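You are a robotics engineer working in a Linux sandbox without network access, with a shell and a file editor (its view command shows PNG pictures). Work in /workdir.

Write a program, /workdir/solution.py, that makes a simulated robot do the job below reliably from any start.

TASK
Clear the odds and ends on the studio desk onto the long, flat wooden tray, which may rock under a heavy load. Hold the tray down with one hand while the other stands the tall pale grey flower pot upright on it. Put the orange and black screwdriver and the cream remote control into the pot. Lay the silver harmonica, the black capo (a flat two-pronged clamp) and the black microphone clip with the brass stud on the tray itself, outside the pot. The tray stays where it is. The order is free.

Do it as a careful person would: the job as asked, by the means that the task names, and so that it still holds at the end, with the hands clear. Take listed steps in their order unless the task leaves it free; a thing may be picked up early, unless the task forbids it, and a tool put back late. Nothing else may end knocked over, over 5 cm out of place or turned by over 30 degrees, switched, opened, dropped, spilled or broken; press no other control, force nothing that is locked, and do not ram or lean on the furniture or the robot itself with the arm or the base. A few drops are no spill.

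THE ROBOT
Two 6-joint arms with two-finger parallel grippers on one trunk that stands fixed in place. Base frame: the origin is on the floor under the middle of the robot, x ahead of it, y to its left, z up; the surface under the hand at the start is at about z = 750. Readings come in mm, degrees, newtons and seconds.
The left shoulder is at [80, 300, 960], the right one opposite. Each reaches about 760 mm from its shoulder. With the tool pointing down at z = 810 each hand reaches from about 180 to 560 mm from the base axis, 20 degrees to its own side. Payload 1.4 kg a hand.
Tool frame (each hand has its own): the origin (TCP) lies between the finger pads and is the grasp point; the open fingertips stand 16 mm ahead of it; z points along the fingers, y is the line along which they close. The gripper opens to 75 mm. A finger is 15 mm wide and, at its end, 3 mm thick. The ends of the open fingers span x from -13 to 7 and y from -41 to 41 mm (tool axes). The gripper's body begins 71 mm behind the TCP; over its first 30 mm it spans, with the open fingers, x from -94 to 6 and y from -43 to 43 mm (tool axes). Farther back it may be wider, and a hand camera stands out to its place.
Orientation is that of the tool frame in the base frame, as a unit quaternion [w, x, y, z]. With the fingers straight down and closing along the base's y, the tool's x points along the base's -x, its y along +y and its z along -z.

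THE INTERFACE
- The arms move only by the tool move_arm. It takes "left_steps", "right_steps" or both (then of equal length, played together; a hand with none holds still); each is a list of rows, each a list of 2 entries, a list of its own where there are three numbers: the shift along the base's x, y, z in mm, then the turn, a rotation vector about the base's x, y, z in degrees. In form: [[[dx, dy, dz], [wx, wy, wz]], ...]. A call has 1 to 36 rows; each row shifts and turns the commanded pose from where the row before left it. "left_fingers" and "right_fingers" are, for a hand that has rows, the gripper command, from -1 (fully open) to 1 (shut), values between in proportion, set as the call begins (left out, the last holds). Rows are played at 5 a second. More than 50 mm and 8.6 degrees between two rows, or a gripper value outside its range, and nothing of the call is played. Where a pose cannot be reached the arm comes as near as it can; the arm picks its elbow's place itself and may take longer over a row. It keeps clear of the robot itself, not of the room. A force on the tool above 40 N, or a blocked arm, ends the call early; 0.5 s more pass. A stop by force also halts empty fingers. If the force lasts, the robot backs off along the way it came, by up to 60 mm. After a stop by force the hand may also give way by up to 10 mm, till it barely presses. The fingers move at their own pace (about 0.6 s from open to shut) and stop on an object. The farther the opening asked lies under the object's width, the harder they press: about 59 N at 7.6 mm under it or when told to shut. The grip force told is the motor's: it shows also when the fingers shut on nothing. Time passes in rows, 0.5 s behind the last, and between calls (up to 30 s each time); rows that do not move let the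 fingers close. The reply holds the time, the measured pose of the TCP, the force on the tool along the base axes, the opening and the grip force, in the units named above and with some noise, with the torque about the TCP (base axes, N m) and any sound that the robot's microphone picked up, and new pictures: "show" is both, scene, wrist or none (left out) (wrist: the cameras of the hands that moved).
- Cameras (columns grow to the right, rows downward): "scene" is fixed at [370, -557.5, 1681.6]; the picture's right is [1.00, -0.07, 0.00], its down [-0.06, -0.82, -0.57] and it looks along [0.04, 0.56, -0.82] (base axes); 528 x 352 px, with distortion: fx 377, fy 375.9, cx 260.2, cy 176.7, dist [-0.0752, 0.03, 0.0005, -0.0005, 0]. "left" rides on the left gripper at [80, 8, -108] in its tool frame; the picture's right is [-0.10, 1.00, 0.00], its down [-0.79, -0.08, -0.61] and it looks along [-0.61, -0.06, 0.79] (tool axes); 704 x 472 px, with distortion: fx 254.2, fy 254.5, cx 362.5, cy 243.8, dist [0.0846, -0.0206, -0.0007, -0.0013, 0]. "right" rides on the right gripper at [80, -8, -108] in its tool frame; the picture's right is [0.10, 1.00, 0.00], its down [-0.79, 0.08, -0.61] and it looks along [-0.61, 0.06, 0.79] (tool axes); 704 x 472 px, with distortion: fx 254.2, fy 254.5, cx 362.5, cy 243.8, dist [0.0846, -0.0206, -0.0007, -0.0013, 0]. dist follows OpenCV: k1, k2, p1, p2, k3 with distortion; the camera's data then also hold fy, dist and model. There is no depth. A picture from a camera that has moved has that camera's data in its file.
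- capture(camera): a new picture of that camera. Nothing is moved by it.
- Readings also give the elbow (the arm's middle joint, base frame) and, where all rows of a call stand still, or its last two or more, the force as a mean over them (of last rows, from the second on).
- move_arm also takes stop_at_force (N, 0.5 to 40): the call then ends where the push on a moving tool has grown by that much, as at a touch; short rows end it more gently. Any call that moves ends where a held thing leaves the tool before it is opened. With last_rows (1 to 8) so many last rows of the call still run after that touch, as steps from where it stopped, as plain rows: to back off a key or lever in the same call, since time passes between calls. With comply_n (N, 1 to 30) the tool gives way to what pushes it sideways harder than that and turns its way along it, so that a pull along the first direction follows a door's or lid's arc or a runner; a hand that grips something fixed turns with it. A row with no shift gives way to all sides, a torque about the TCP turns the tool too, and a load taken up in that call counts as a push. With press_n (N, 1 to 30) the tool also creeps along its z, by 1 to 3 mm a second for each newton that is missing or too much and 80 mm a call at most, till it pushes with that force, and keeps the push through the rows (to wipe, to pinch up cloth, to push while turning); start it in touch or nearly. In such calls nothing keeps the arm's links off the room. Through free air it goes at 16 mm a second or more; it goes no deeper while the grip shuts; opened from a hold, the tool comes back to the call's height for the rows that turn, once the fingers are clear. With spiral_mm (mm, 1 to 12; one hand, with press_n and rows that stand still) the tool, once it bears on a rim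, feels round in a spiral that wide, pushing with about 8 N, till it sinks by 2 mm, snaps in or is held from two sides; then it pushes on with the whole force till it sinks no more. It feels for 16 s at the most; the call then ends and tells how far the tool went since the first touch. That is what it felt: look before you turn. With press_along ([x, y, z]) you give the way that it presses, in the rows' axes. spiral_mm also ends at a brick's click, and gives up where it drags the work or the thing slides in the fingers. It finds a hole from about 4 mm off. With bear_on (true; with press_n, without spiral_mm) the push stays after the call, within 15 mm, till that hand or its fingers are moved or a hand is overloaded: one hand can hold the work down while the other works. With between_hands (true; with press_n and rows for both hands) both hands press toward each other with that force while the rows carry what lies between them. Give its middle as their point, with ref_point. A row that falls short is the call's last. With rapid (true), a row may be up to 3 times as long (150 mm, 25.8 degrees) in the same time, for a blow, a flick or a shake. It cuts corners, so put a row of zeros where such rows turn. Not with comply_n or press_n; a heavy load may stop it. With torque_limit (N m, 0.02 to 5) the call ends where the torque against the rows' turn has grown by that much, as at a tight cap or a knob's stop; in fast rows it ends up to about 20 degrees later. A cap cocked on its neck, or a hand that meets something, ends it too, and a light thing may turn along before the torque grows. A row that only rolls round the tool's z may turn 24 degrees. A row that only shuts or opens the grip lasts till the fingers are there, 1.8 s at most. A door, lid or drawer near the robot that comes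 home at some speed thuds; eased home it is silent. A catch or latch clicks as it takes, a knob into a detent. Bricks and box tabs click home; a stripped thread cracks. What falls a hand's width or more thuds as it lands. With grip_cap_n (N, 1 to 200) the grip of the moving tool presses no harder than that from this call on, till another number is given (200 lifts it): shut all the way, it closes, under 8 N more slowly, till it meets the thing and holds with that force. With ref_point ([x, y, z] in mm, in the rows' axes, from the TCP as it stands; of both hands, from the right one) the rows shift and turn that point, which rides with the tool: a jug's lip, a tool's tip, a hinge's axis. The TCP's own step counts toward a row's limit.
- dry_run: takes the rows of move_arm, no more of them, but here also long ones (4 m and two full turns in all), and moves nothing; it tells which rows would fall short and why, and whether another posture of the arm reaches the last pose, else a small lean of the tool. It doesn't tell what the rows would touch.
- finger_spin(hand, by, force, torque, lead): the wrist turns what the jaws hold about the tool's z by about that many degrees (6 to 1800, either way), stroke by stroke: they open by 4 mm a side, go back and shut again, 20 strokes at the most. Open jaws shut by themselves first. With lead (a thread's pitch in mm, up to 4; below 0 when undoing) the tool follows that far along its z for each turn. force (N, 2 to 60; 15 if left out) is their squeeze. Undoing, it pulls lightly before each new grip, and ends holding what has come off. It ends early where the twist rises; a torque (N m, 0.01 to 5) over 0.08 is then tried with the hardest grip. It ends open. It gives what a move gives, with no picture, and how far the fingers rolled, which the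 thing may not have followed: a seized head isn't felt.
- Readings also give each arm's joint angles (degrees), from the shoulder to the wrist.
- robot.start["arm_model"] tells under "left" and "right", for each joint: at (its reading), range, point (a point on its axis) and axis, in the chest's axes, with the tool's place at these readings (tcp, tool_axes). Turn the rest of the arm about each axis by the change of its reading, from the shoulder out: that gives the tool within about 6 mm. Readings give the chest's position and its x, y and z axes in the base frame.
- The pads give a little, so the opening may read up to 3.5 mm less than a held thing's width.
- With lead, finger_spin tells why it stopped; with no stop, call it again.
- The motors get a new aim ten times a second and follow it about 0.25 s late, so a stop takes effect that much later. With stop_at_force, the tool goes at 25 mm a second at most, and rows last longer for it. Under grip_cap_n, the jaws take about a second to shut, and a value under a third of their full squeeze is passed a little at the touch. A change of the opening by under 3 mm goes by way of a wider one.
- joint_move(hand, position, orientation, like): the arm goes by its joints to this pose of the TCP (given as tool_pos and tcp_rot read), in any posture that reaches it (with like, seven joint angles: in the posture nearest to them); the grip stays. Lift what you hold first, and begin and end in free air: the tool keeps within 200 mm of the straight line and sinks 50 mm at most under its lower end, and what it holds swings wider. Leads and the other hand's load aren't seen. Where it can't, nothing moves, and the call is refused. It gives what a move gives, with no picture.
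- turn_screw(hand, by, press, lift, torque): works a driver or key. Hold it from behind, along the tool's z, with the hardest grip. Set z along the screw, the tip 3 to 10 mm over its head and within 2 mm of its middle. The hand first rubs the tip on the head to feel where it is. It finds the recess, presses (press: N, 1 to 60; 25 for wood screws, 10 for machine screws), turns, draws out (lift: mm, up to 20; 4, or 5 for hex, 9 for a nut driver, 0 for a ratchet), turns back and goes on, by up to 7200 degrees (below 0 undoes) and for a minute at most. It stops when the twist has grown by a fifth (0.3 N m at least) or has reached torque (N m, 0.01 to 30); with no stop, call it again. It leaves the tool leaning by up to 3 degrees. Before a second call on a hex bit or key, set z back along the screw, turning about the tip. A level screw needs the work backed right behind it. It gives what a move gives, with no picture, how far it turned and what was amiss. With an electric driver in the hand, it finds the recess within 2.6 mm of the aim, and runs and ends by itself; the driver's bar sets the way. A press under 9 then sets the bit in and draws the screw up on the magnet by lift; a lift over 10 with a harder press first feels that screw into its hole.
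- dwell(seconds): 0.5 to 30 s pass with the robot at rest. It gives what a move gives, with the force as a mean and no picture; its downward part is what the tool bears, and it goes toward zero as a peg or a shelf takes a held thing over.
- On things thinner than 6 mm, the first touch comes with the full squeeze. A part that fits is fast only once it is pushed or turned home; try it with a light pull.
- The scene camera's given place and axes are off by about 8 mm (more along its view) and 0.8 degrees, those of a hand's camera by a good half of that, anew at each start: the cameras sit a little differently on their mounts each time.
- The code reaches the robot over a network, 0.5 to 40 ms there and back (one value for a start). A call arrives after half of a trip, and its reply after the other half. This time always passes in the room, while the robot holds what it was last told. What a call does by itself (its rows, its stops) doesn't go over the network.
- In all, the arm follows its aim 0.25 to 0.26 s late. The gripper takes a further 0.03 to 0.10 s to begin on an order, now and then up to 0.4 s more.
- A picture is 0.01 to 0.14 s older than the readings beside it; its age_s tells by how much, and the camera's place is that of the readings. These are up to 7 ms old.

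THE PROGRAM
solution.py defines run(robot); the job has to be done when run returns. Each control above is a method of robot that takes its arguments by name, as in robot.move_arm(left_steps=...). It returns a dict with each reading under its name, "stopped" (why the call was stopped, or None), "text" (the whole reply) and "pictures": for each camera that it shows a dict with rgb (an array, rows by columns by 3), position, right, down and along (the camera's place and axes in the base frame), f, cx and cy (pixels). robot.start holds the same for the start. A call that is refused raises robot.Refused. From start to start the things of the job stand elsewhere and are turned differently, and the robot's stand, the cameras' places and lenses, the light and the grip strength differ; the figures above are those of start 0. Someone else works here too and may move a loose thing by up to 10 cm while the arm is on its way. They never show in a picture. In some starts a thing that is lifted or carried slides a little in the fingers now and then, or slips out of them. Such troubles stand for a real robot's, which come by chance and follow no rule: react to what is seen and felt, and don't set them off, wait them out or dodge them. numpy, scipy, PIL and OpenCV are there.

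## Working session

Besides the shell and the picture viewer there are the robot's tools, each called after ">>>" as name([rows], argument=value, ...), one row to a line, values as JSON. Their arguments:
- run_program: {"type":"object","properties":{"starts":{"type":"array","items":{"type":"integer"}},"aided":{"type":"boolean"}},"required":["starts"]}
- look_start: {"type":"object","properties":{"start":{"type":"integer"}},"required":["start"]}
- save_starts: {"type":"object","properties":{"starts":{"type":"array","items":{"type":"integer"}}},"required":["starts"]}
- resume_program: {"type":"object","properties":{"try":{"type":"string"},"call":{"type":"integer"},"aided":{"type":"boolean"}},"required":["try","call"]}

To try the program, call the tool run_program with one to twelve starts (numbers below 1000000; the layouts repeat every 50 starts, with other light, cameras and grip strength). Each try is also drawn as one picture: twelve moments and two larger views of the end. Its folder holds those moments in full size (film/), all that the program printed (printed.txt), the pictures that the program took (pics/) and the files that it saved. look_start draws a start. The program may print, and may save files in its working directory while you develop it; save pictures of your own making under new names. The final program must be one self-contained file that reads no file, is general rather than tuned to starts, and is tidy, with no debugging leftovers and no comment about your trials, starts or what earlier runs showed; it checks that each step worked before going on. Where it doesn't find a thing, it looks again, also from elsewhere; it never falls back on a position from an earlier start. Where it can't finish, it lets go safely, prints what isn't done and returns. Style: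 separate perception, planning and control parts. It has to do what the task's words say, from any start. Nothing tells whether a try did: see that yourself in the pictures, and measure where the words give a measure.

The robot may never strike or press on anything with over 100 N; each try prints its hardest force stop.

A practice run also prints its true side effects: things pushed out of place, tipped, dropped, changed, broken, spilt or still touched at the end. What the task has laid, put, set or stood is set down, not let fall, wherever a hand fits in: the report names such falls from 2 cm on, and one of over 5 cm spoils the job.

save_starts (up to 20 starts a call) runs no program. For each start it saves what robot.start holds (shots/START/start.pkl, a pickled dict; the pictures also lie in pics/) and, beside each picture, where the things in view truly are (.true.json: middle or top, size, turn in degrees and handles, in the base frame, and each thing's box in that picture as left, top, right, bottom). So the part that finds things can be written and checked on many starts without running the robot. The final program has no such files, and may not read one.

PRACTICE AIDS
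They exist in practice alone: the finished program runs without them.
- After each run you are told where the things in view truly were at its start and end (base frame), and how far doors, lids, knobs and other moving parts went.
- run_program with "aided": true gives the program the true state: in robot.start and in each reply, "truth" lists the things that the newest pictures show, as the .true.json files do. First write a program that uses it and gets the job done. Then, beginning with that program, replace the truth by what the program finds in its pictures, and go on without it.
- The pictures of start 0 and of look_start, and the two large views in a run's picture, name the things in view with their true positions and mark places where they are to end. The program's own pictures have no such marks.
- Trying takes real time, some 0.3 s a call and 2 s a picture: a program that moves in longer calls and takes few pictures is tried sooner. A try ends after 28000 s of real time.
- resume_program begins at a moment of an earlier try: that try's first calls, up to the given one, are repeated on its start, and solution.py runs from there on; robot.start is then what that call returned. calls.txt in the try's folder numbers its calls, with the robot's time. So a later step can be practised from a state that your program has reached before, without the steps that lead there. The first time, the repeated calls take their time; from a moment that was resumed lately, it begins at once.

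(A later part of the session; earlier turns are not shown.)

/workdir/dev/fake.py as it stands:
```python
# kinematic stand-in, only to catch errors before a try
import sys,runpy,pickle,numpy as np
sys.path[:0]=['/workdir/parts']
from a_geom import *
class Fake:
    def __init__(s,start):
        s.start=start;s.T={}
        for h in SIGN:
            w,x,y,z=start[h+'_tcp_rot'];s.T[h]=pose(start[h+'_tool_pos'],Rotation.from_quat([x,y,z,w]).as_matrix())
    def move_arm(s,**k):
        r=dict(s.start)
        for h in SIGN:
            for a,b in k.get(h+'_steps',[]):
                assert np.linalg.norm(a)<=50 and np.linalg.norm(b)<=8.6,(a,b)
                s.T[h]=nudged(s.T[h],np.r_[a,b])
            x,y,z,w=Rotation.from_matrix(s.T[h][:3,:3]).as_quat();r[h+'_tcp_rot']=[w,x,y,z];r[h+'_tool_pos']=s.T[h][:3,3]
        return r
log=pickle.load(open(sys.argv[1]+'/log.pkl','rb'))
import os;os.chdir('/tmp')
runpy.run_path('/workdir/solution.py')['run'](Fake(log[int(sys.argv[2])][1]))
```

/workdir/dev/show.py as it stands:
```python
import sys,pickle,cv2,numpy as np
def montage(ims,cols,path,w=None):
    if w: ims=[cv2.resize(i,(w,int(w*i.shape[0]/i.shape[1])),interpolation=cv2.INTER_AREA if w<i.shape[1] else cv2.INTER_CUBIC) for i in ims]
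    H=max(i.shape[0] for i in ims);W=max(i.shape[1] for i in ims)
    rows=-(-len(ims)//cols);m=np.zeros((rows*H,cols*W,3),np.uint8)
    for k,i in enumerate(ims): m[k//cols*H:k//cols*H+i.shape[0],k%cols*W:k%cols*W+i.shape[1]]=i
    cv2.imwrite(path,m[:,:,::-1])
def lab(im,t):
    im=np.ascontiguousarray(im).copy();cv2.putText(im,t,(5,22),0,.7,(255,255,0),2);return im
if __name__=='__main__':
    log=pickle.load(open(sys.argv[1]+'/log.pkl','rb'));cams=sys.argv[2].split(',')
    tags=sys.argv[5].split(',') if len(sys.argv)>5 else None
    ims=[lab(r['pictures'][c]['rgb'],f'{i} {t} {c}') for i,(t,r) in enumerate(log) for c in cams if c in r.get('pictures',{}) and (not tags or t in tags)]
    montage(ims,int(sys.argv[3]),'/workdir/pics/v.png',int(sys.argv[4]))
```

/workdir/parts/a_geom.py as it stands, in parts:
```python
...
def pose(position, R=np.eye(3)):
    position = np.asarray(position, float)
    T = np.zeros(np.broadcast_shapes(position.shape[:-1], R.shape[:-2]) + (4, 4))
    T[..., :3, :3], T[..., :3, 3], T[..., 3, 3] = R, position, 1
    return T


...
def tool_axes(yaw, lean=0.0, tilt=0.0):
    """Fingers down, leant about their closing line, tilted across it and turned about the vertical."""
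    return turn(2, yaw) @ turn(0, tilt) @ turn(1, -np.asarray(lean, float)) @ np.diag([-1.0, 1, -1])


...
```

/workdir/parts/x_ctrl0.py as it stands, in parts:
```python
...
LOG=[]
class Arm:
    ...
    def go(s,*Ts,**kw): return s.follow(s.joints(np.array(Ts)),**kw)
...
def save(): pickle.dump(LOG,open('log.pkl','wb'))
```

>>> resume_program(try="runs/009_start5", call=27, aided=true)

```text
start 5: the program ran to its end; ended at 76 s after 11 calls; force stops 1, the hardest at 40 N; side effects: none; picture: runs/010_start5/film.png
truly, at the start (base frame, mm): capo middle [574.0, -48.0, 756.0], turned -90.0 degrees; keyboard tray middle [450.0, -10.0, 757.0], turned -90.0 degrees; flower pot middle [620.0, -170.0, 843.0], turned -90.0 degrees; cross screwdriver middle [580.0, 100.0, 765.0], turned -90.0 degrees; remote control middle [378.0, -395.0, 755.0], turned 6.0 degrees; harmonica middle [385.0, 269.0, 760.0], turned -90.0 degrees; microphone clip middle [500.0, 252.0, 765.0], turned -90.0 degrees; fifth c mini keyboard key middle [431.0, 320.0, 767.0], turned to -0.0 degrees (shut 0.0, open 3.0); fourth b mini keyboard key middle [429.0, 338.0, 767.0], turned to -0.0 degrees (shut 0.0, open 3.0); stop key middle [471.0, -323.0, 779.0], slid to -0.0 (shut 0.0, open 3.0); fourth a sharp mini keyboard key middle [448.0, 347.0, 773.0], turned to -0.0 degrees (shut 0.0, open 3.0); fourth a mini keyboard key middle [426.0, 357.0, 767.0], turned to -0.0 degrees (shut 0.0, open 3.0); play key middle [471.0, -351.0, 779.0], slid to -0.0 (shut 0.0, open 3.0); fourth g sharp mini keyboard key middle [449.0, 365.0, 773.0], turned to -0.0 degrees (shut 0.0, open 3.0); fourth g mini keyboard key middle [426.0, 375.0, 767.0], turned to -0.0 degrees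 (shut 0.0, open 3.0); fourth f sharp mini keyboard key middle [450.0, 383.0, 773.0], turned to -0.0 degrees (shut 0.0, open 3.0)
truly, at the end (base frame, mm): capo middle [574.0, -48.0, 756.0], turned -90.0 degrees; keyboard tray middle [450.0, -10.0, 757.0], turned -90.0 degrees; flower pot middle [462.0, -131.0, 851.0], turned -82.0 degrees; cross screwdriver middle [448.0, -132.0, 850.0], turned -50.0 degrees; harmonica middle [385.0, 269.0, 760.0], turned -90.0 degrees; microphone clip middle [500.0, 252.0, 765.0], turned -90.0 degrees; fifth c mini keyboard key middle [431.0, 320.0, 767.0], turned to -0.0 degrees (shut 0.0, open 3.0); fourth a sharp mini keyboard key middle [448.0, 347.0, 773.0], turned to -0.0 degrees (shut 0.0, open 3.0); fourth b mini keyboard key middle [429.0, 338.0, 767.0], turned to -0.0 degrees (shut 0.0, open 3.0); fourth a mini keyboard key middle [426.0, 357.0, 767.0], turned to -0.0 degrees (shut 0.0, open 3.0); fourth g sharp mini keyboard key middle [449.0, 365.0, 773.0], turned to -0.0 degrees (shut 0.0, open 3.0); fourth g mini keyboard key middle [426.0, 375.0, 767.0], turned to -0.0 degrees (shut 0.0, open 3.0); fourth f sharp mini keyboard key middle [450.0, 383.0, 773.0], turned to -0.0 degrees (shut 0.0, open 3.0); fourth f mini keyboard key middle [431.0, 394.0, 767.0], turned to -0.0 degrees (shut 0.0, open 3.0); transport controller master fader middle [543.0, -291.0, 784.0], slid to 67.5 (shut 0.0, open 90.0); fourth e mini keyboard key middle [431.0, 409.0, 767.0], turned to -0.0 degrees (shut 0.0, open 3.0)
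truly, parts that move: fifth c mini keyboard key turns from 0 (shut) to 3 (open) degrees: -0 at the start, -0 to -0 on the way, -0 at the end; fourth b mini keyboard key turns from 0 (shut) to 3 (open) degrees: -0 at the start, -0 to -0 on the way, -0 at the end; stop key slides from 0 (shut) to 3 (open) mm: -0 at the start, -0 to -0 on the way, -0 at the end; fourth a sharp mini keyboard key turns from 0 (shut) to 3 (open) degrees: -0 at the start, -0 to -0 on the way, -0 at the end; fourth a mini keyboard key turns from 0 (shut) to 3 (open) degrees: -0 at the start, -0 to -0 on the way, -0 at the end; play key slides from 0 (shut) to 3 (open) mm: -0 at the start, -0 to -0 on the way, -0 at the end; fourth g sharp mini keyboard key turns from 0 (shut) to 3 (open) degrees: -0 at the start, -0 to -0 on the way, -0 at the end; fourth g mini keyboard key turns from 0 (shut) to 3 (open) degrees: -0 at the start, -0 to -0 on the way, -0 at the end
[ 469.1 -134.9  944.9]
s5 l 53.9 e [  0.7  -2.2 -10.2   1.2   1.2  -0.1] dq [ 1 10 -6 12  0  0] F [-6.4  9.  -6.5] w 33.1 
s6 l 54.8 e [  2.9  -1.3 -15.2   1.9   1.6   0.3] dq [  0  16 -10  19   2   0] F [ 5.5 -4.6  1.1] w 33.1 
    cross screwdriver [479.0, -137.0, 1033.0] 164.0 86 [929.0, 1136.0]
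s7 l 56.4 e [-4.4 -0.2  7.8 -0.6 -0.6 -0.3] dq [  3 -12   8  -4   0   0] F [1.  0.1 0.9] w 33.1 
    cross screwdriver [477.0, -137.0, 922.0] -140.0 90 [819.0, 1025.0]
s8 grip 60.0 0.0 [1.2 0.  1.7]  []
    cross screwdriver [463.0, -123.0, 850.0] -50.0 118 [751.0, 948.0]
s9 l 61.9 e [-2.3  1.5  2.4  0.1 -0.3 -0.1] dq [-1 -7  3  1  0 -3] F [ 0.   0.3 -1.9] w 60.0 
[ 472.  -126.9  862.1]
m5 r 67.8 e [-2.6 -1.2 -6.4 -0.6  1.2 -0.3] dq [1 1 3 9 4 1] F [ 0.1 -0.8  1.9] w 33.3 
m6 r 69.2 e [ 7.1 -0.5 11.7 -0.3 -2.1 -0.8] dq [  1  -1 -12  -5  12  -7] F [1.6 0.2 2.4] w 33.3 
    remote control [487.0, -129.0, 928.0] -67.0 80 [872.0, 983.0]
m7 r 70.3 e [-1.8  1.5 -2.3  0.4 -0.   0.8] dq [ -1   2   6 -10  -9   0] F [ 1.4 -0.2  1.9] w 33.3 
    remote control [477.0, -127.0, 888.0] -66.0 78 [833.0, 944.0]
m8 grip 37.2 0.0 [ 0.9 -0.7  1.7]  []
m9 r 73.2 e [-6.4  2.9 -5.5  0.   1.1  0.7] dq [ 5 -3  8  5 -3  4] F [ 0.9 -1.1 -1.9] w 37.2 
m10 r 75.5 e [-2.3  2.6 -1.3  0.5  0.6  0. ] dq [ 2  0  2  2 -5  5] F [-10.9  -4.2  -6.9] w 75.2 
    cross screwdriver [448.0, -132.0, 850.0] -50.0 117 [752.0, 948.0]
    flower pot [462.0, -131.0, 851.0] -82.0 0 [758.0, 943.0]
```

```bash
cd /workdir; python dev/show.py runs/010_start5 left,right,scene 4 490 s7,s8,m6,m7,m8,m10; grep -i "sound\|thud" -r runs/010_start5/printed.txt | head;  python - <<'EOF'
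import pickle
for t,r in pickle.load(open('/workdir/runs/010_start5/log.pkl','rb')):
    print(t,[l for l in r['text'].split('\n') if not l.startswith(('left','right','chest','time'))][:3],[k for k in r if not k.startswith(('left','right','chest','time'))])
EOF
```

```text
start ['stops so far: 1, the hardest at 40 N'] ['stopped', 'text', 'stops so far', 'truth', 'pictures', 'arm_model']
s5 ['stops so far: 1, the hardest at 40 N'] ['stopped', 'text', 'stops so far', 'truth', 'pictures']
s6 ['stops so far: 1, the hardest at 40 N'] ['stopped', 'text', 'stops so far', 'truth', 'pictures']
s7 ['stops so far: 1, the hardest at 40 N'] ['stopped', 'text', 'stops so far', 'truth', 'pictures']
s8 ['stops so far: 1, the hardest at 40 N'] ['stopped', 'text', 'stops so far', 'truth', 'pictures']
s9 ['stops so far: 1, the hardest at 40 N'] ['stopped', 'text', 'stops so far', 'truth', 'pictures']
m5 ['stops so far: 1, the hardest at 40 N'] ['stopped', 'text', 'stops so far', 'truth', 'pictures']
m6 ['stops so far: 1, the hardest at 40 N'] ['stopped', 'text', 'stops so far', 'truth', 'pictures']
m7 ['stops so far: 1, the hardest at 40 N'] ['stopped', 'text', 'stops so far', 'truth', 'pictures']
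m8 ['stops so far: 1, the hardest at 40 N'] ['stopped', 'text', 'stops so far', 'truth', 'pictures']
m9 ['stops so far: 1, the hardest at 40 N'] ['stopped', 'text', 'stops so far', 'truth', 'pictures']
m10 ['stops so far: 1, the hardest at 40 N'] ['stopped', 'text', 'stops so far', 'truth', 'pictures']
```

View /workdir/pics/v.png

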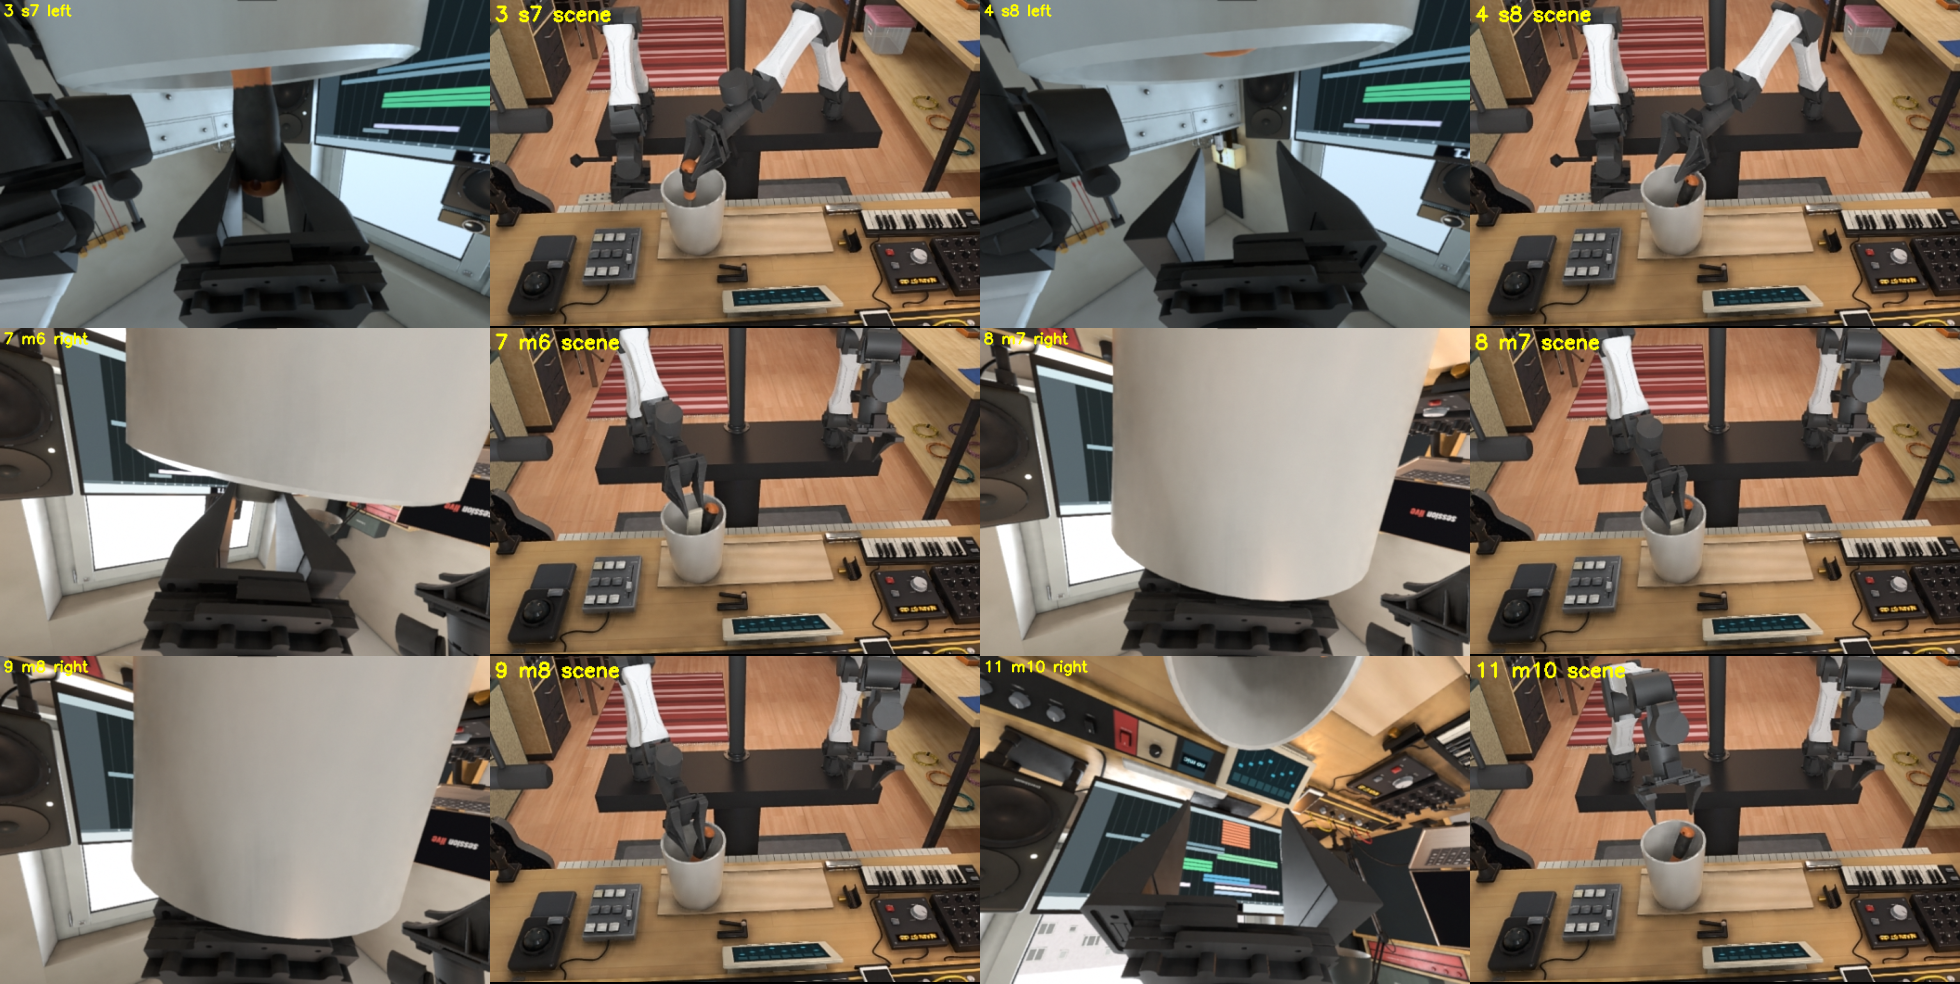

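```bash
cd /workdir/parts; cat > x_exp3.py <<'EOF'
def run(robot):
    LOG.append(('start',robot.start))
    try: job(robot)
    finally: save()
def job(robot):
    import builtins;builtins.print=lambda *a,**k:None
    L=Arm(robot,'left');R=Arm(robot,'right')
    home={a:a.T for a in(L,R)}
    L.go(pose([370,130,950],tool_axes(-20,0)),tag='B',show='wrist')
    L.go(pose([460,60,990],tool_axes(-32,22)),tag='D',show='wrist')
    L.go(pose([500,240,940],tool_axes(-8,14)),tag='C',show='wrist')
    R.go(pose([370,-260,950],tool_axes(10,5)),pose([370,-130,950],tool_axes(20,0)),tag='B',show='wrist')
    R.go(pose([460,-80,990],tool_axes(30,22)),tag='D',show='wrist')
    R.go(pose([470,-270,990],tool_axes(4,22)),tag='C',show='wrist')
EOF
cat a_geom.py x_ctrl0.py x_exp3.py > ../solution.py; sed 's/import builtins.*//' ../solution.py > /tmp/s.py; python ../dev/fake.py ../runs/007_start5 0 2>&1 | cut -c1-100
```

```text
(no output)
```

>>> run_program(starts=[4,9,23,39,44,36])

```text
start 4: the program ran to its end; ended at 12 s after 6 calls; force stops 0; side effects: none; picture: runs/011_start4/film.png
truly, at the start (base frame, mm): capo middle [624.0, 2.0, 756.0], turned -90.0 degrees; keyboard tray middle [500.0, 40.0, 757.0], turned -90.0 degrees; flower pot middle [670.0, -120.0, 843.0], turned -90.0 degrees; cross screwdriver middle [630.0, 150.0, 765.0], turned -90.0 degrees; remote control middle [450.0, -255.0, 755.0], turned 4.0 degrees; harmonica middle [448.0, 293.0, 760.0], turned 178.0 degrees; microphone clip middle [550.0, 302.0, 765.0], turned -90.0 degrees; fifth c mini keyboard key middle [481.0, 370.0, 767.0], turned to -0.0 degrees (shut 0.0, open 3.0); play key middle [521.0, -301.0, 779.0], slid to -0.0 (shut 0.0, open 3.0); record key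 middle [521.0, -329.0, 779.0], slid to -0.0 (shut 0.0, open 3.0); stop key middle [521.0, -273.0, 779.0], slid to -0.0 (shut 0.0, open 3.0); fourth b mini keyboard key middle [479.0, 388.0, 767.0], turned to -0.0 degrees (shut 0.0, open 3.0); fourth a mini keyboard key middle [476.0, 407.0, 767.0], turned to -0.0 degrees (shut 0.0, open 3.0); fourth a sharp mini keyboard key middle [498.0, 397.0, 773.0], turned to -0.0 degrees (shut 0.0, open 3.0); fourth g mini keyboard key middle [476.0, 425.0, 767.0], turned to -0.0 degrees (shut 0.0, open 3.0); fourth g sharp mini keyboard key middle [499.0, 415.0, 773.0], turned to -0.0 degrees (shut 0.0, open 3.0)
truly, at the end (base frame, mm): capo middle [624.0, 2.0, 756.0], turned -90.0 degrees; keyboard tray middle [500.0, 40.0, 757.0], turned -90.0 degrees; flower pot middle [670.0, -120.0, 843.0], turned -90.0 degrees; cross screwdriver middle [630.0, 150.0, 765.0], turned -90.0 degrees; remote control middle [450.0, -255.0, 755.0], turned 4.0 degrees; harmonica middle [448.0, 293.0, 760.0], turned 178.0 degrees; microphone clip middle [550.0, 302.0, 765.0], turned -90.0 degrees; stop key middle [521.0, -273.0, 779.0], slid to -0.0 (shut 0.0, open 3.0); fifth c mini keyboard key middle [481.0, 370.0, 767.0], turned to -0.0 degrees (shut 0.0, open 3.0); play key middle [521.0, -301.0, 779.0], slid to -0.0 (shut 0.0, open 3.0); record key middle [521.0, -329.0, 779.0], slid to -0.0 (shut 0.0, open 3.0); fourth b mini keyboard key middle [479.0, 388.0, 767.0], turned to -0.0 degrees (shut 0.0, open 3.0); fourth a sharp mini keyboard key middle [498.0, 397.0, 773.0], turned to -0.0 degrees (shut 0.0, open 3.0); solo key middle [572.0, -273.0, 779.0], slid to -0.0 (shut 0.0, open 3.0); arm key middle [572.0, -301.0, 779.0],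 slid to -0.0 (shut 0.0, open 3.0); fourth a mini keyboard key middle [476.0, 407.0, 767.0], turned to -0.0 degrees (shut 0.0, open 3.0)
truly, parts that move: fifth c mini keyboard key turns from 0 (shut) to 3 (open) degrees: -0 at the start, -0 to -0 on the way, -0 at the end; play key slides from 0 (shut) to 3 (open) mm: -0 at the start, -0 to -0 on the way, -0 at the end; record key slides from 0 (shut) to 3 (open) mm: -0 at the start, -0 to -0 on the way, -0 at the end; stop key slides from 0 (shut) to 3 (open) mm: -0 at the start, -0 to -0 on the way, -0 at the end; fourth b mini keyboard key turns from 0 (shut) to 3 (open) degrees: -0 at the start, -0 to -0 on the way, -0 at the end; fourth a mini keyboard key turns from 0 (shut) to 3 (open) degrees: -0 at the start, -0 to -0 on the way, -0 at the end; fourth a sharp mini keyboard key turns from 0 (shut) to 3 (open) degrees: -0 at the start, -0 to -0 on the way, -0 at the end; fourth g mini keyboard key turns from 0 (shut) to 3 (open) degrees: -0 at the start, -0 to -0 on the way, -0 at the end

start 9: the program ran to its end; ended at 11 s after 6 calls; force stops 0; side effects: none; picture: runs/011_start9/film.png
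truly, at the start (base frame, mm): capo middle [524.0, -48.0, 756.0], turned -90.0 degrees; keyboard tray middle [400.0, -10.0, 757.0], turned -90.0 degrees; flower pot middle [570.0, -170.0, 843.0], turned -90.0 degrees; cross screwdriver middle [528.0, 144.0, 765.0], turned 89.0 degrees; remote control middle [335.0, -315.0, 755.0], turned 0.0 degrees; harmonica middle [335.0, 269.0, 760.0], turned -90.0 degrees; microphone clip middle [450.0, 252.0, 765.0], turned -90.0 degrees; stop key middle [421.0, -323.0, 779.0], slid to -0.0 (shut 0.0, open 3.0); play key middle [421.0, -351.0, 779.0], slid to -0.0 (shut 0.0, open 3.0); fourth a sharp mini keyboard key middle [398.0, 347.0, 773.0], turned to -0.0 degrees (shut 0.0, open 3.0); fifth c mini keyboard key middle [381.0, 320.0, 767.0], turned to -0.0 degrees (shut 0.0, open 3.0); fourth b mini keyboard key middle [379.0, 338.0, 767.0], turned to -0.0 degrees (shut 0.0, open 3.0); fourth g sharp mini keyboard key middle [399.0, 365.0, 773.0], turned to -0.0 degrees (shut 0.0, open 3.0); solo key middle [472.0, -323.0, 779.0], slid to -0.0 (shut 0.0, open 3.0); fourth a mini keyboard key middle [376.0, 357.0, 767.0], turned to -0.0 degrees (shut 0.0, open 3.0); record key middle [421.0, -379.0, 779.0], slid to -0.0 (shut 0.0, open 3.0)
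truly, at the end (base frame, mm): capo middle [524.0, -48.0, 756.0], turned -90.0 degrees; keyboard tray middle [400.0, -10.0, 757.0], turned -90.0 degrees; flower pot middle [570.0, -170.0, 843.0], turned -90.0 degrees; cross screwdriver middle [528.0, 144.0, 765.0], turned 89.0 degrees; remote control middle [335.0, -315.0, 755.0], turned 0.0 degrees; microphone clip middle [450.0, 252.0, 765.0], turned -90.0 degrees; monitor controller mute key middle [500.0, 340.0, 773.0], slid to -0.0 (shut 0.0, open 3.0); monitor controller cube key middle [540.0, 340.0, 773.0], slid to -0.0 (shut 0.0, open 3.0); mini keyboard lead middle [540.0, 301.0, 753.0]; transport controller master fader middle [493.0, -291.0, 784.0], slid to 67.5 (shut 0.0, open 90.0); solo key middle [472.0, -323.0, 779.0], slid to -0.0 (shut 0.0, open 3.0); fourth a sharp mini keyboard key middle [398.0, 347.0, 773.0], turned to -0.0 degrees (shut 0.0, open 3.0); stop key middle [421.0, -323.0, 779.0], slid to -0.0 (shut 0.0, open 3.0); mark key middle [523.0, -323.0, 779.0], slid to -0.0 (shut 0.0, open 3.0); fifth c mini keyboard key middle [381.0, 320.0, 767.0], turned to -0.0 degrees (shut 0.0, open 3.0); arm key middle [472.0, -351.0, 779.0], slid to -0.0 (shut 0.0, open 3.0)
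truly, parts that move: stop key slides from 0 (shut) to 3 (open) mm: -0 at the start, -0 to -0 on the way, -0 at the end; play key slides from 0 (shut) to 3 (open) mm: -0 at the start, -0 to -0 on the way, -0 at the end; fourth a sharp mini keyboard key turns from 0 (shut) to 3 (open) degrees: -0 at the start, -0 to -0 on the way, -0 at the end; fifth c mini keyboard key turns from 0 (shut) to 3 (open) degrees: -0 at the start, -0 to -0 on the way, -0 at the end; fourth b mini keyboard key turns from 0 (shut) to 3 (open) degrees: -0 at the start, -0 to -0 on the way, -0 at the end; fourth g sharp mini keyboard key turns from 0 (shut) to 3 (open) degrees: -0 at the start, -0 to -0 on the way, -0 at the end; solo key slides from 0 (shut) to 3 (open) mm: -0 at the start, -0 to -0 on the way, -0 at the end; fourth a mini keyboard key turns from 0 (shut) to 3 (open) degrees: -0 at the start, -0 to -0 on the way, -0 at the end

start 23: the program ran to its end; ended at 12 s after 6 calls; force stops 0; side effects: none; picture: runs/011_start23/film.png
truly, at the start (base frame, mm): capo middle [574.0, 2.0, 756.0], turned -90.0 degrees; keyboard tray middle [443.0, 38.0, 757.0], turned -88.0 degrees; flower pot middle [620.0, -120.0, 843.0], turned -90.0 degrees; cross screwdriver middle [580.0, 150.0, 765.0], turned -90.0 degrees; remote control middle [370.0, -260.0, 755.0], turned -179.0 degrees; harmonica middle [393.0, 315.0, 760.0], turned 13.0 degrees; microphone clip middle [500.0, 302.0, 765.0], turned -90.0 degrees; play key middle [471.0, -301.0, 779.0], slid to -0.0 (shut 0.0, open 3.0); stop key middle [471.0, -273.0, 779.0], slid to -0.0 (shut 0.0, open 3.0); record key middle [471.0, -329.0, 779.0], slid to -0.0 (shut 0.0, open 3.0); fifth c mini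 keyboard key middle [431.0, 370.0, 767.0], turned to -0.0 degrees (shut 0.0, open 3.0); fourth b mini keyboard key middle [429.0, 388.0, 767.0], turned to -0.0 degrees (shut 0.0, open 3.0); fourth a sharp mini keyboard key middle [448.0, 397.0, 773.0], turned to -0.0 degrees (shut 0.0, open 3.0); fourth a mini keyboard key middle [426.0, 407.0, 767.0], turned to -0.0 degrees (shut 0.0, open 3.0); arm key middle [522.0, -301.0, 779.0], slid to -0.0 (shut 0.0, open 3.0); solo key middle [522.0, -273.0, 779.0], slid to -0.0 (shut 0.0, open 3.0)
truly, at the end (base frame, mm): capo middle [574.0, 2.0, 756.0], turned -90.0 degrees; keyboard tray middle [443.0, 38.0, 757.0], turned -88.0 degrees; flower pot middle [620.0, -120.0, 843.0], turned -90.0 degrees; cross screwdriver middle [580.0, 150.0, 765.0], turned -90.0 degrees; remote control middle [370.0, -260.0, 755.0], turned -179.0 degrees; harmonica middle [393.0, 315.0, 760.0], turned 13.0 degrees; microphone clip middle [500.0, 302.0, 765.0], turned -90.0 degrees; stop key middle [471.0, -273.0, 779.0], slid to -0.0 (shut 0.0, open 3.0); play key middle [471.0, -301.0, 779.0], slid to -0.0 (shut 0.0, open 3.0); solo key middle [522.0, -273.0, 779.0], slid to -0.0 (shut 0.0, open 3.0); record key middle [471.0, -329.0, 779.0], slid to -0.0 (shut 0.0, open 3.0); arm key middle [522.0, -301.0, 779.0], slid to -0.0 (shut 0.0, open 3.0); transport controller master fader middle [543.0, -241.0, 784.0], slid to 67.5 (shut 0.0, open 90.0); rewind key middle [522.0, -329.0, 779.0], slid to -0.0 (shut 0.0, open 3.0); transport controller middle [515.0, -285.0, 763.0], turned -90.0 degrees; fifth c mini keyboard key middle [431.0, 370.0, 767.0], turned to -0.0 degrees (shut 0.0, open 3.0)
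truly, parts that move: play key slides from 0 (shut) to 3 (open) mm: -0 at the start, -0 to -0 on the way, -0 at the end; stop key slides from 0 (shut) to 3 (open) mm: -0 at the start, -0 to -0 on the way, -0 at the end; record key slides from 0 (shut) to 3 (open) mm: -0 at the start, -0 to -0 on the way, -0 at the end; fifth c mini keyboard key turns from 0 (shut) to 3 (open) degrees: -0 at the start, -0 to -0 on the way, -0 at the end; fourth b mini keyboard key turns from 0 (shut) to 3 (open) degrees: -0 at the start, -0 to -0 on the way, -0 at the end; fourth a sharp mini keyboard key turns from 0 (shut) to 3 (open) degrees: -0 at the start, -0 to -0 on the way, -0 at the end; fourth a mini keyboard key turns from 0 (shut) to 3 (open) degrees: -0 at the start, -0 to -0 on the way, -0 at the end; arm key slides from 0 (shut) to 3 (open) mm: -0 at the start, -0 to -0 on the way, -0 at the end

start 39: the program ran to its end; ended at 11 s after 6 calls; force stops 0; side effects: none; picture: runs/011_start39/film.png
truly, at the start (base frame, mm): capo middle [624.0, 2.0, 756.0], turned -90.0 degrees; keyboard tray middle [474.0, 16.0, 757.0], turned 95.0 degrees; flower pot middle [670.0, -120.0, 843.0], turned -90.0 degrees; cross screwdriver middle [628.0, 215.0, 765.0], turned 94.0 degrees; remote control middle [427.0, -310.0, 755.0], turned -159.0 degrees; harmonica middle [435.0, 319.0, 760.0], turned -90.0 degrees; microphone clip middle [520.0, 284.0, 765.0], turned -93.0 degrees; fifth c mini keyboard key middle [481.0, 370.0, 767.0], turned to -0.0 degrees (shut 0.0, open 3.0); play key middle [521.0, -301.0, 779.0], slid to -0.0 (shut 0.0, open 3.0); stop key middle [521.0, -273.0, 779.0], slid to -0.0 (shut 0.0, open 3.0); record key middle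 [521.0, -329.0, 779.0], slid to -0.0 (shut 0.0, open 3.0); fourth b mini keyboard key middle [479.0, 388.0, 767.0], turned to -0.0 degrees (shut 0.0, open 3.0); fourth a mini keyboard key middle [476.0, 407.0, 767.0], turned to -0.0 degrees (shut 0.0, open 3.0); fourth a sharp mini keyboard key middle [498.0, 397.0, 773.0], turned to -0.0 degrees (shut 0.0, open 3.0); fourth g mini keyboard key middle [476.0, 425.0, 767.0], turned to -0.0 degrees (shut 0.0, open 3.0); fourth g sharp mini keyboard key middle [499.0, 415.0, 773.0], turned to -0.0 degrees (shut 0.0, open 3.0)
truly, at the end (base frame, mm): capo middle [624.0, 2.0, 756.0], turned -90.0 degrees; keyboard tray middle [474.0, 16.0, 757.0], turned 95.0 degrees; flower pot middle [670.0, -120.0, 843.0], turned -90.0 degrees; cross screwdriver middle [628.0, 215.0, 765.0], turned 94.0 degrees; remote control middle [427.0, -310.0, 755.0], turned -159.0 degrees; harmonica middle [435.0, 319.0, 760.0], turned -90.0 degrees; microphone clip middle [520.0, 284.0, 765.0], turned -93.0 degrees; stop key middle [521.0, -273.0, 779.0], slid to -0.0 (shut 0.0, open 3.0); play key middle [521.0, -301.0, 779.0], slid to -0.0 (shut 0.0, open 3.0); fifth c mini keyboard key middle [481.0, 370.0, 767.0], turned to -0.0 degrees (shut 0.0, open 3.0); record key middle [521.0, -329.0, 779.0], slid to -0.0 (shut 0.0, open 3.0); fourth b mini keyboard key middle [479.0, 388.0, 767.0], turned to -0.0 degrees (shut 0.0, open 3.0); fourth a sharp mini keyboard key middle [498.0, 397.0, 773.0], turned to -0.0 degrees (shut 0.0, open 3.0); solo key middle [572.0, -273.0, 779.0], slid to -0.0 (shut 0.0, open 3.0); arm key middle [572.0, -301.0, 779.0], slid to -0.0 (shut 0.0, open 3.0); rewind key middle [572.0, -329.0, 779.0], slid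 to -0.0 (shut 0.0, open 3.0)
truly, parts that move: fifth c mini keyboard key turns from 0 (shut) to 3 (open) degrees: -0 at the start, -0 to -0 on the way, -0 at the end; play key slides from 0 (shut) to 3 (open) mm: -0 at the start, -0 to -0 on the way, -0 at the end; stop key slides from 0 (shut) to 3 (open) mm: -0 at the start, -0 to -0 on the way, -0 at the end; record key slides from 0 (shut) to 3 (open) mm: -0 at the start, -0 to -0 on the way, -0 at the end; fourth b mini keyboard key turns from 0 (shut) to 3 (open) degrees: -0 at the start, -0 to -0 on the way, -0 at the end; fourth a mini keyboard key turns from 0 (shut) to 3 (open) degrees: -0 at the start, -0 to -0 on the way, -0 at the end; fourth a sharp mini keyboard key turns from 0 (shut) to 3 (open) degrees: -0 at the start, -0 to -0 on the way, -0 at the end; fourth g mini keyboard key turns from 0 (shut) to 3 (open) degrees: -0 at the start, -0 to -0 on the way, -0 at the end

start 44: the program ran to its end; ended at 12 s after 6 calls; force stops 0; side effects: none; picture: runs/011_start44/film.png
truly, at the start (base frame, mm): capo middle [574.0, 2.0, 756.0], turned -90.0 degrees; keyboard tray middle [450.0, 40.0, 757.0], turned -90.0 degrees; flower pot middle [620.0, -120.0, 843.0], turned -90.0 degrees; cross screwdriver middle [580.0, 150.0, 765.0], turned -90.0 degrees; remote control middle [391.0, -312.0, 755.0], turned -13.0 degrees; harmonica middle [408.0, 313.0, 760.0], turned 3.0 degrees; microphone clip middle [622.0, 293.0, 773.0], turned 65.0 degrees; play key middle [471.0, -301.0, 779.0], slid to -0.0 (shut 0.0, open 3.0); stop key middle [471.0, -273.0, 779.0], slid to -0.0 (shut 0.0, open 3.0); record key middle [471.0, -329.0, 779.0], slid to -0.0 (shut 0.0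, open 3.0); fifth c mini keyboard key middle [431.0, 370.0, 767.0], turned to -0.0 degrees (shut 0.0, open 3.0); fourth b mini keyboard key middle [429.0, 388.0, 767.0], turned to -0.0 degrees (shut 0.0, open 3.0); fourth a sharp mini keyboard key middle [448.0, 397.0, 773.0], turned to -0.0 degrees (shut 0.0, open 3.0); fourth a mini keyboard key middle [426.0, 407.0, 767.0], turned to -0.0 degrees (shut 0.0, open 3.0); arm key middle [522.0, -301.0, 779.0], slid to -0.0 (shut 0.0, open 3.0); solo key middle [522.0, -273.0, 779.0], slid to -0.0 (shut 0.0, open 3.0)
truly, at the end (base frame, mm): capo middle [574.0, 2.0, 756.0], turned -90.0 degrees; keyboard tray middle [450.0, 40.0, 757.0], turned -90.0 degrees; flower pot middle [620.0, -120.0, 843.0], turned -90.0 degrees; cross screwdriver middle [580.0, 150.0, 765.0], turned -90.0 degrees; remote control middle [391.0, -312.0, 755.0], turned -13.0 degrees; harmonica middle [408.0, 313.0, 760.0], turned 3.0 degrees; microphone clip middle [622.0, 293.0, 773.0], turned 65.0 degrees; stop key middle [471.0, -273.0, 779.0], slid to -0.0 (shut 0.0, open 3.0); play key middle [471.0, -301.0, 779.0], slid to -0.0 (shut 0.0, open 3.0); solo key middle [522.0, -273.0, 779.0], slid to -0.0 (shut 0.0, open 3.0); record key middle [471.0, -329.0, 779.0], slid to -0.0 (shut 0.0, open 3.0); arm key middle [522.0, -301.0, 779.0], slid to -0.0 (shut 0.0, open 3.0); transport controller master fader middle [543.0, -241.0, 784.0], slid to 67.5 (shut 0.0, open 90.0); rewind key middle [522.0, -329.0, 779.0], slid to -0.0 (shut 0.0, open 3.0); fifth c mini keyboard key middle [431.0, 370.0, 767.0], turned to -0.0 degrees (shut 0.0, open 3.0); transport controller middle [515.0, -285.0, 763.0], turned -90.0 degrees
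truly, parts that move: play key slides from 0 (shut) to 3 (open) mm: -0 at the start, -0 to -0 on the way, -0 at the end; stop key slides from 0 (shut) to 3 (open) mm: -0 at the start, -0 to -0 on the way, -0 at the end; record key slides from 0 (shut) to 3 (open) mm: -0 at the start, -0 to -0 on the way, -0 at the end; fifth c mini keyboard key turns from 0 (shut) to 3 (open) degrees: -0 at the start, -0 to -0 on the way, -0 at the end; fourth b mini keyboard key turns from 0 (shut) to 3 (open) degrees: -0 at the start, -0 to -0 on the way, -0 at the end; fourth a sharp mini keyboard key turns from 0 (shut) to 3 (open) degrees: -0 at the start, -0 to -0 on the way, -0 at the end; fourth a mini keyboard key turns from 0 (shut) to 3 (open) degrees: -0 at the start, -0 to -0 on the way, -0 at the end; arm key slides from 0 (shut) to 3 (open) mm: -0 at the start, -0 to -0 on the way, -0 at the end

start 36: the program ran to its end; ended at 12 s after 6 calls; force stops 0; side effects: none; picture: runs/011_start36/film.png
truly, at the start (base frame, mm): capo middle [624.0, -98.0, 756.0], turned -90.0 degrees; keyboard tray middle [500.0, -60.0, 757.0], turned -90.0 degrees; flower pot middle [670.0, -220.0, 843.0], turned -90.0 degrees; cross screwdriver middle [630.0, 50.0, 765.0], turned -90.0 degrees; remote control middle [435.0, -365.0, 755.0], turned 0.0 degrees; harmonica middle [435.0, 219.0, 760.0], turned -90.0 degrees; microphone clip middle [640.0, 212.0, 765.0], turned 169.0 degrees; fourth a mini keyboard key middle [476.0, 307.0, 767.0], turned to -0.0 degrees (shut 0.0, open 3.0); fourth b mini keyboard key middle [479.0, 288.0, 767.0], turned to -0.0 degrees (shut 0.0, open 3.0); fourth g mini keyboard key middle [476.0, 325.0, 767.0], turned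 to -0.0 degrees (shut 0.0, open 3.0); fifth c mini keyboard key middle [481.0, 270.0, 767.0], turned to -0.0 degrees (shut 0.0, open 3.0); fourth a sharp mini keyboard key middle [498.0, 297.0, 773.0], turned to -0.0 degrees (shut 0.0, open 3.0); fourth f mini keyboard key middle [481.0, 344.0, 767.0], turned to -0.0 degrees (shut 0.0, open 3.0); fourth g sharp mini keyboard key middle [499.0, 315.0, 773.0], turned to -0.0 degrees (shut 0.0, open 3.0); fourth f sharp mini keyboard key middle [500.0, 333.0, 773.0], turned to -0.0 degrees (shut 0.0, open 3.0); fourth e mini keyboard key middle [481.0, 359.0, 767.0], turned to -0.0 degrees (shut 0.0, open 3.0)
truly, at the end (base frame, mm): capo middle [624.0, -98.0, 756.0], turned -90.0 degrees; keyboard tray middle [500.0, -60.0, 757.0], turned -90.0 degrees; flower pot middle [670.0, -220.0, 843.0], turned -90.0 degrees; cross screwdriver middle [630.0, 50.0, 765.0], turned -90.0 degrees; remote control middle [435.0, -365.0, 755.0], turned 0.0 degrees; harmonica middle [435.0, 219.0, 760.0], turned -90.0 degrees; microphone clip middle [640.0, 212.0, 765.0], turned 169.0 degrees; fourth a sharp mini keyboard key middle [498.0, 297.0, 773.0], turned to -0.0 degrees (shut 0.0, open 3.0); fifth c mini keyboard key middle [481.0, 270.0, 767.0], turned to -0.0 degrees (shut 0.0, open 3.0); fourth b mini keyboard key middle [479.0, 288.0, 767.0], turned to -0.0 degrees (shut 0.0, open 3.0); fourth g sharp mini keyboard key middle [499.0, 315.0, 773.0], turned to -0.0 degrees (shut 0.0, open 3.0); fourth a mini keyboard key middle [476.0, 307.0, 767.0], turned to -0.0 degrees (shut 0.0, open 3.0); fourth f sharp mini keyboard key middle [500.0, 333.0, 773.0], turned to -0.0 degrees (shut 0.0, open 3.0); fourth g mini keyboard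 key middle [476.0, 325.0, 767.0], turned to -0.0 degrees (shut 0.0, open 3.0); monitor controller mute key middle [600.0, 290.0, 773.0], slid to -0.0 (shut 0.0, open 3.0); fourth f mini keyboard key middle [481.0, 344.0, 767.0], turned to -0.0 degrees (shut 0.0, open 3.0)
truly, parts that move: fourth a mini keyboard key turns from 0 (shut) to 3 (open) degrees: -0 at the start, -0 to -0 on the way, -0 at the end; fourth b mini keyboard key turns from 0 (shut) to 3 (open) degrees: -0 at the start, -0 to -0 on the way, -0 at the end; fourth g mini keyboard key turns from 0 (shut) to 3 (open) degrees: -0 at the start, -0 to -0 on the way, -0 at the end; fifth c mini keyboard key turns from 0 (shut) to 3 (open) degrees: -0 at the start, -0 to -0 on the way, -0 at the end; fourth a sharp mini keyboard key turns from 0 (shut) to 3 (open) degrees: -0 at the start, -0 to -0 on the way, -0 at the end; fourth f mini keyboard key turns from 0 (shut) to 3 (open) degrees: -0 at the start, -0 to -0 on the way, -0 at the end; fourth g sharp mini keyboard key turns from 0 (shut) to 3 (open) degrees: -0 at the start, -0 to -0 on the way, -0 at the end; fourth f sharp mini keyboard key turns from 0 (shut) to 3 (open) degrees: -0 at the start, -0 to -0 on the way, -0 at the end
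```

```bash
ls /workdir/runs
```

```text
004_start5
005_start9
006_start5
007_start5
008_start5
009_start5
010_start5
011_start23
011_start36
011_start39
011_start4
011_start44
011_start9
```

```bash
cd /workdir; python dev/show.py runs/011_start44 left,right 3 660 B,C,D
```

```text
(no output)
```

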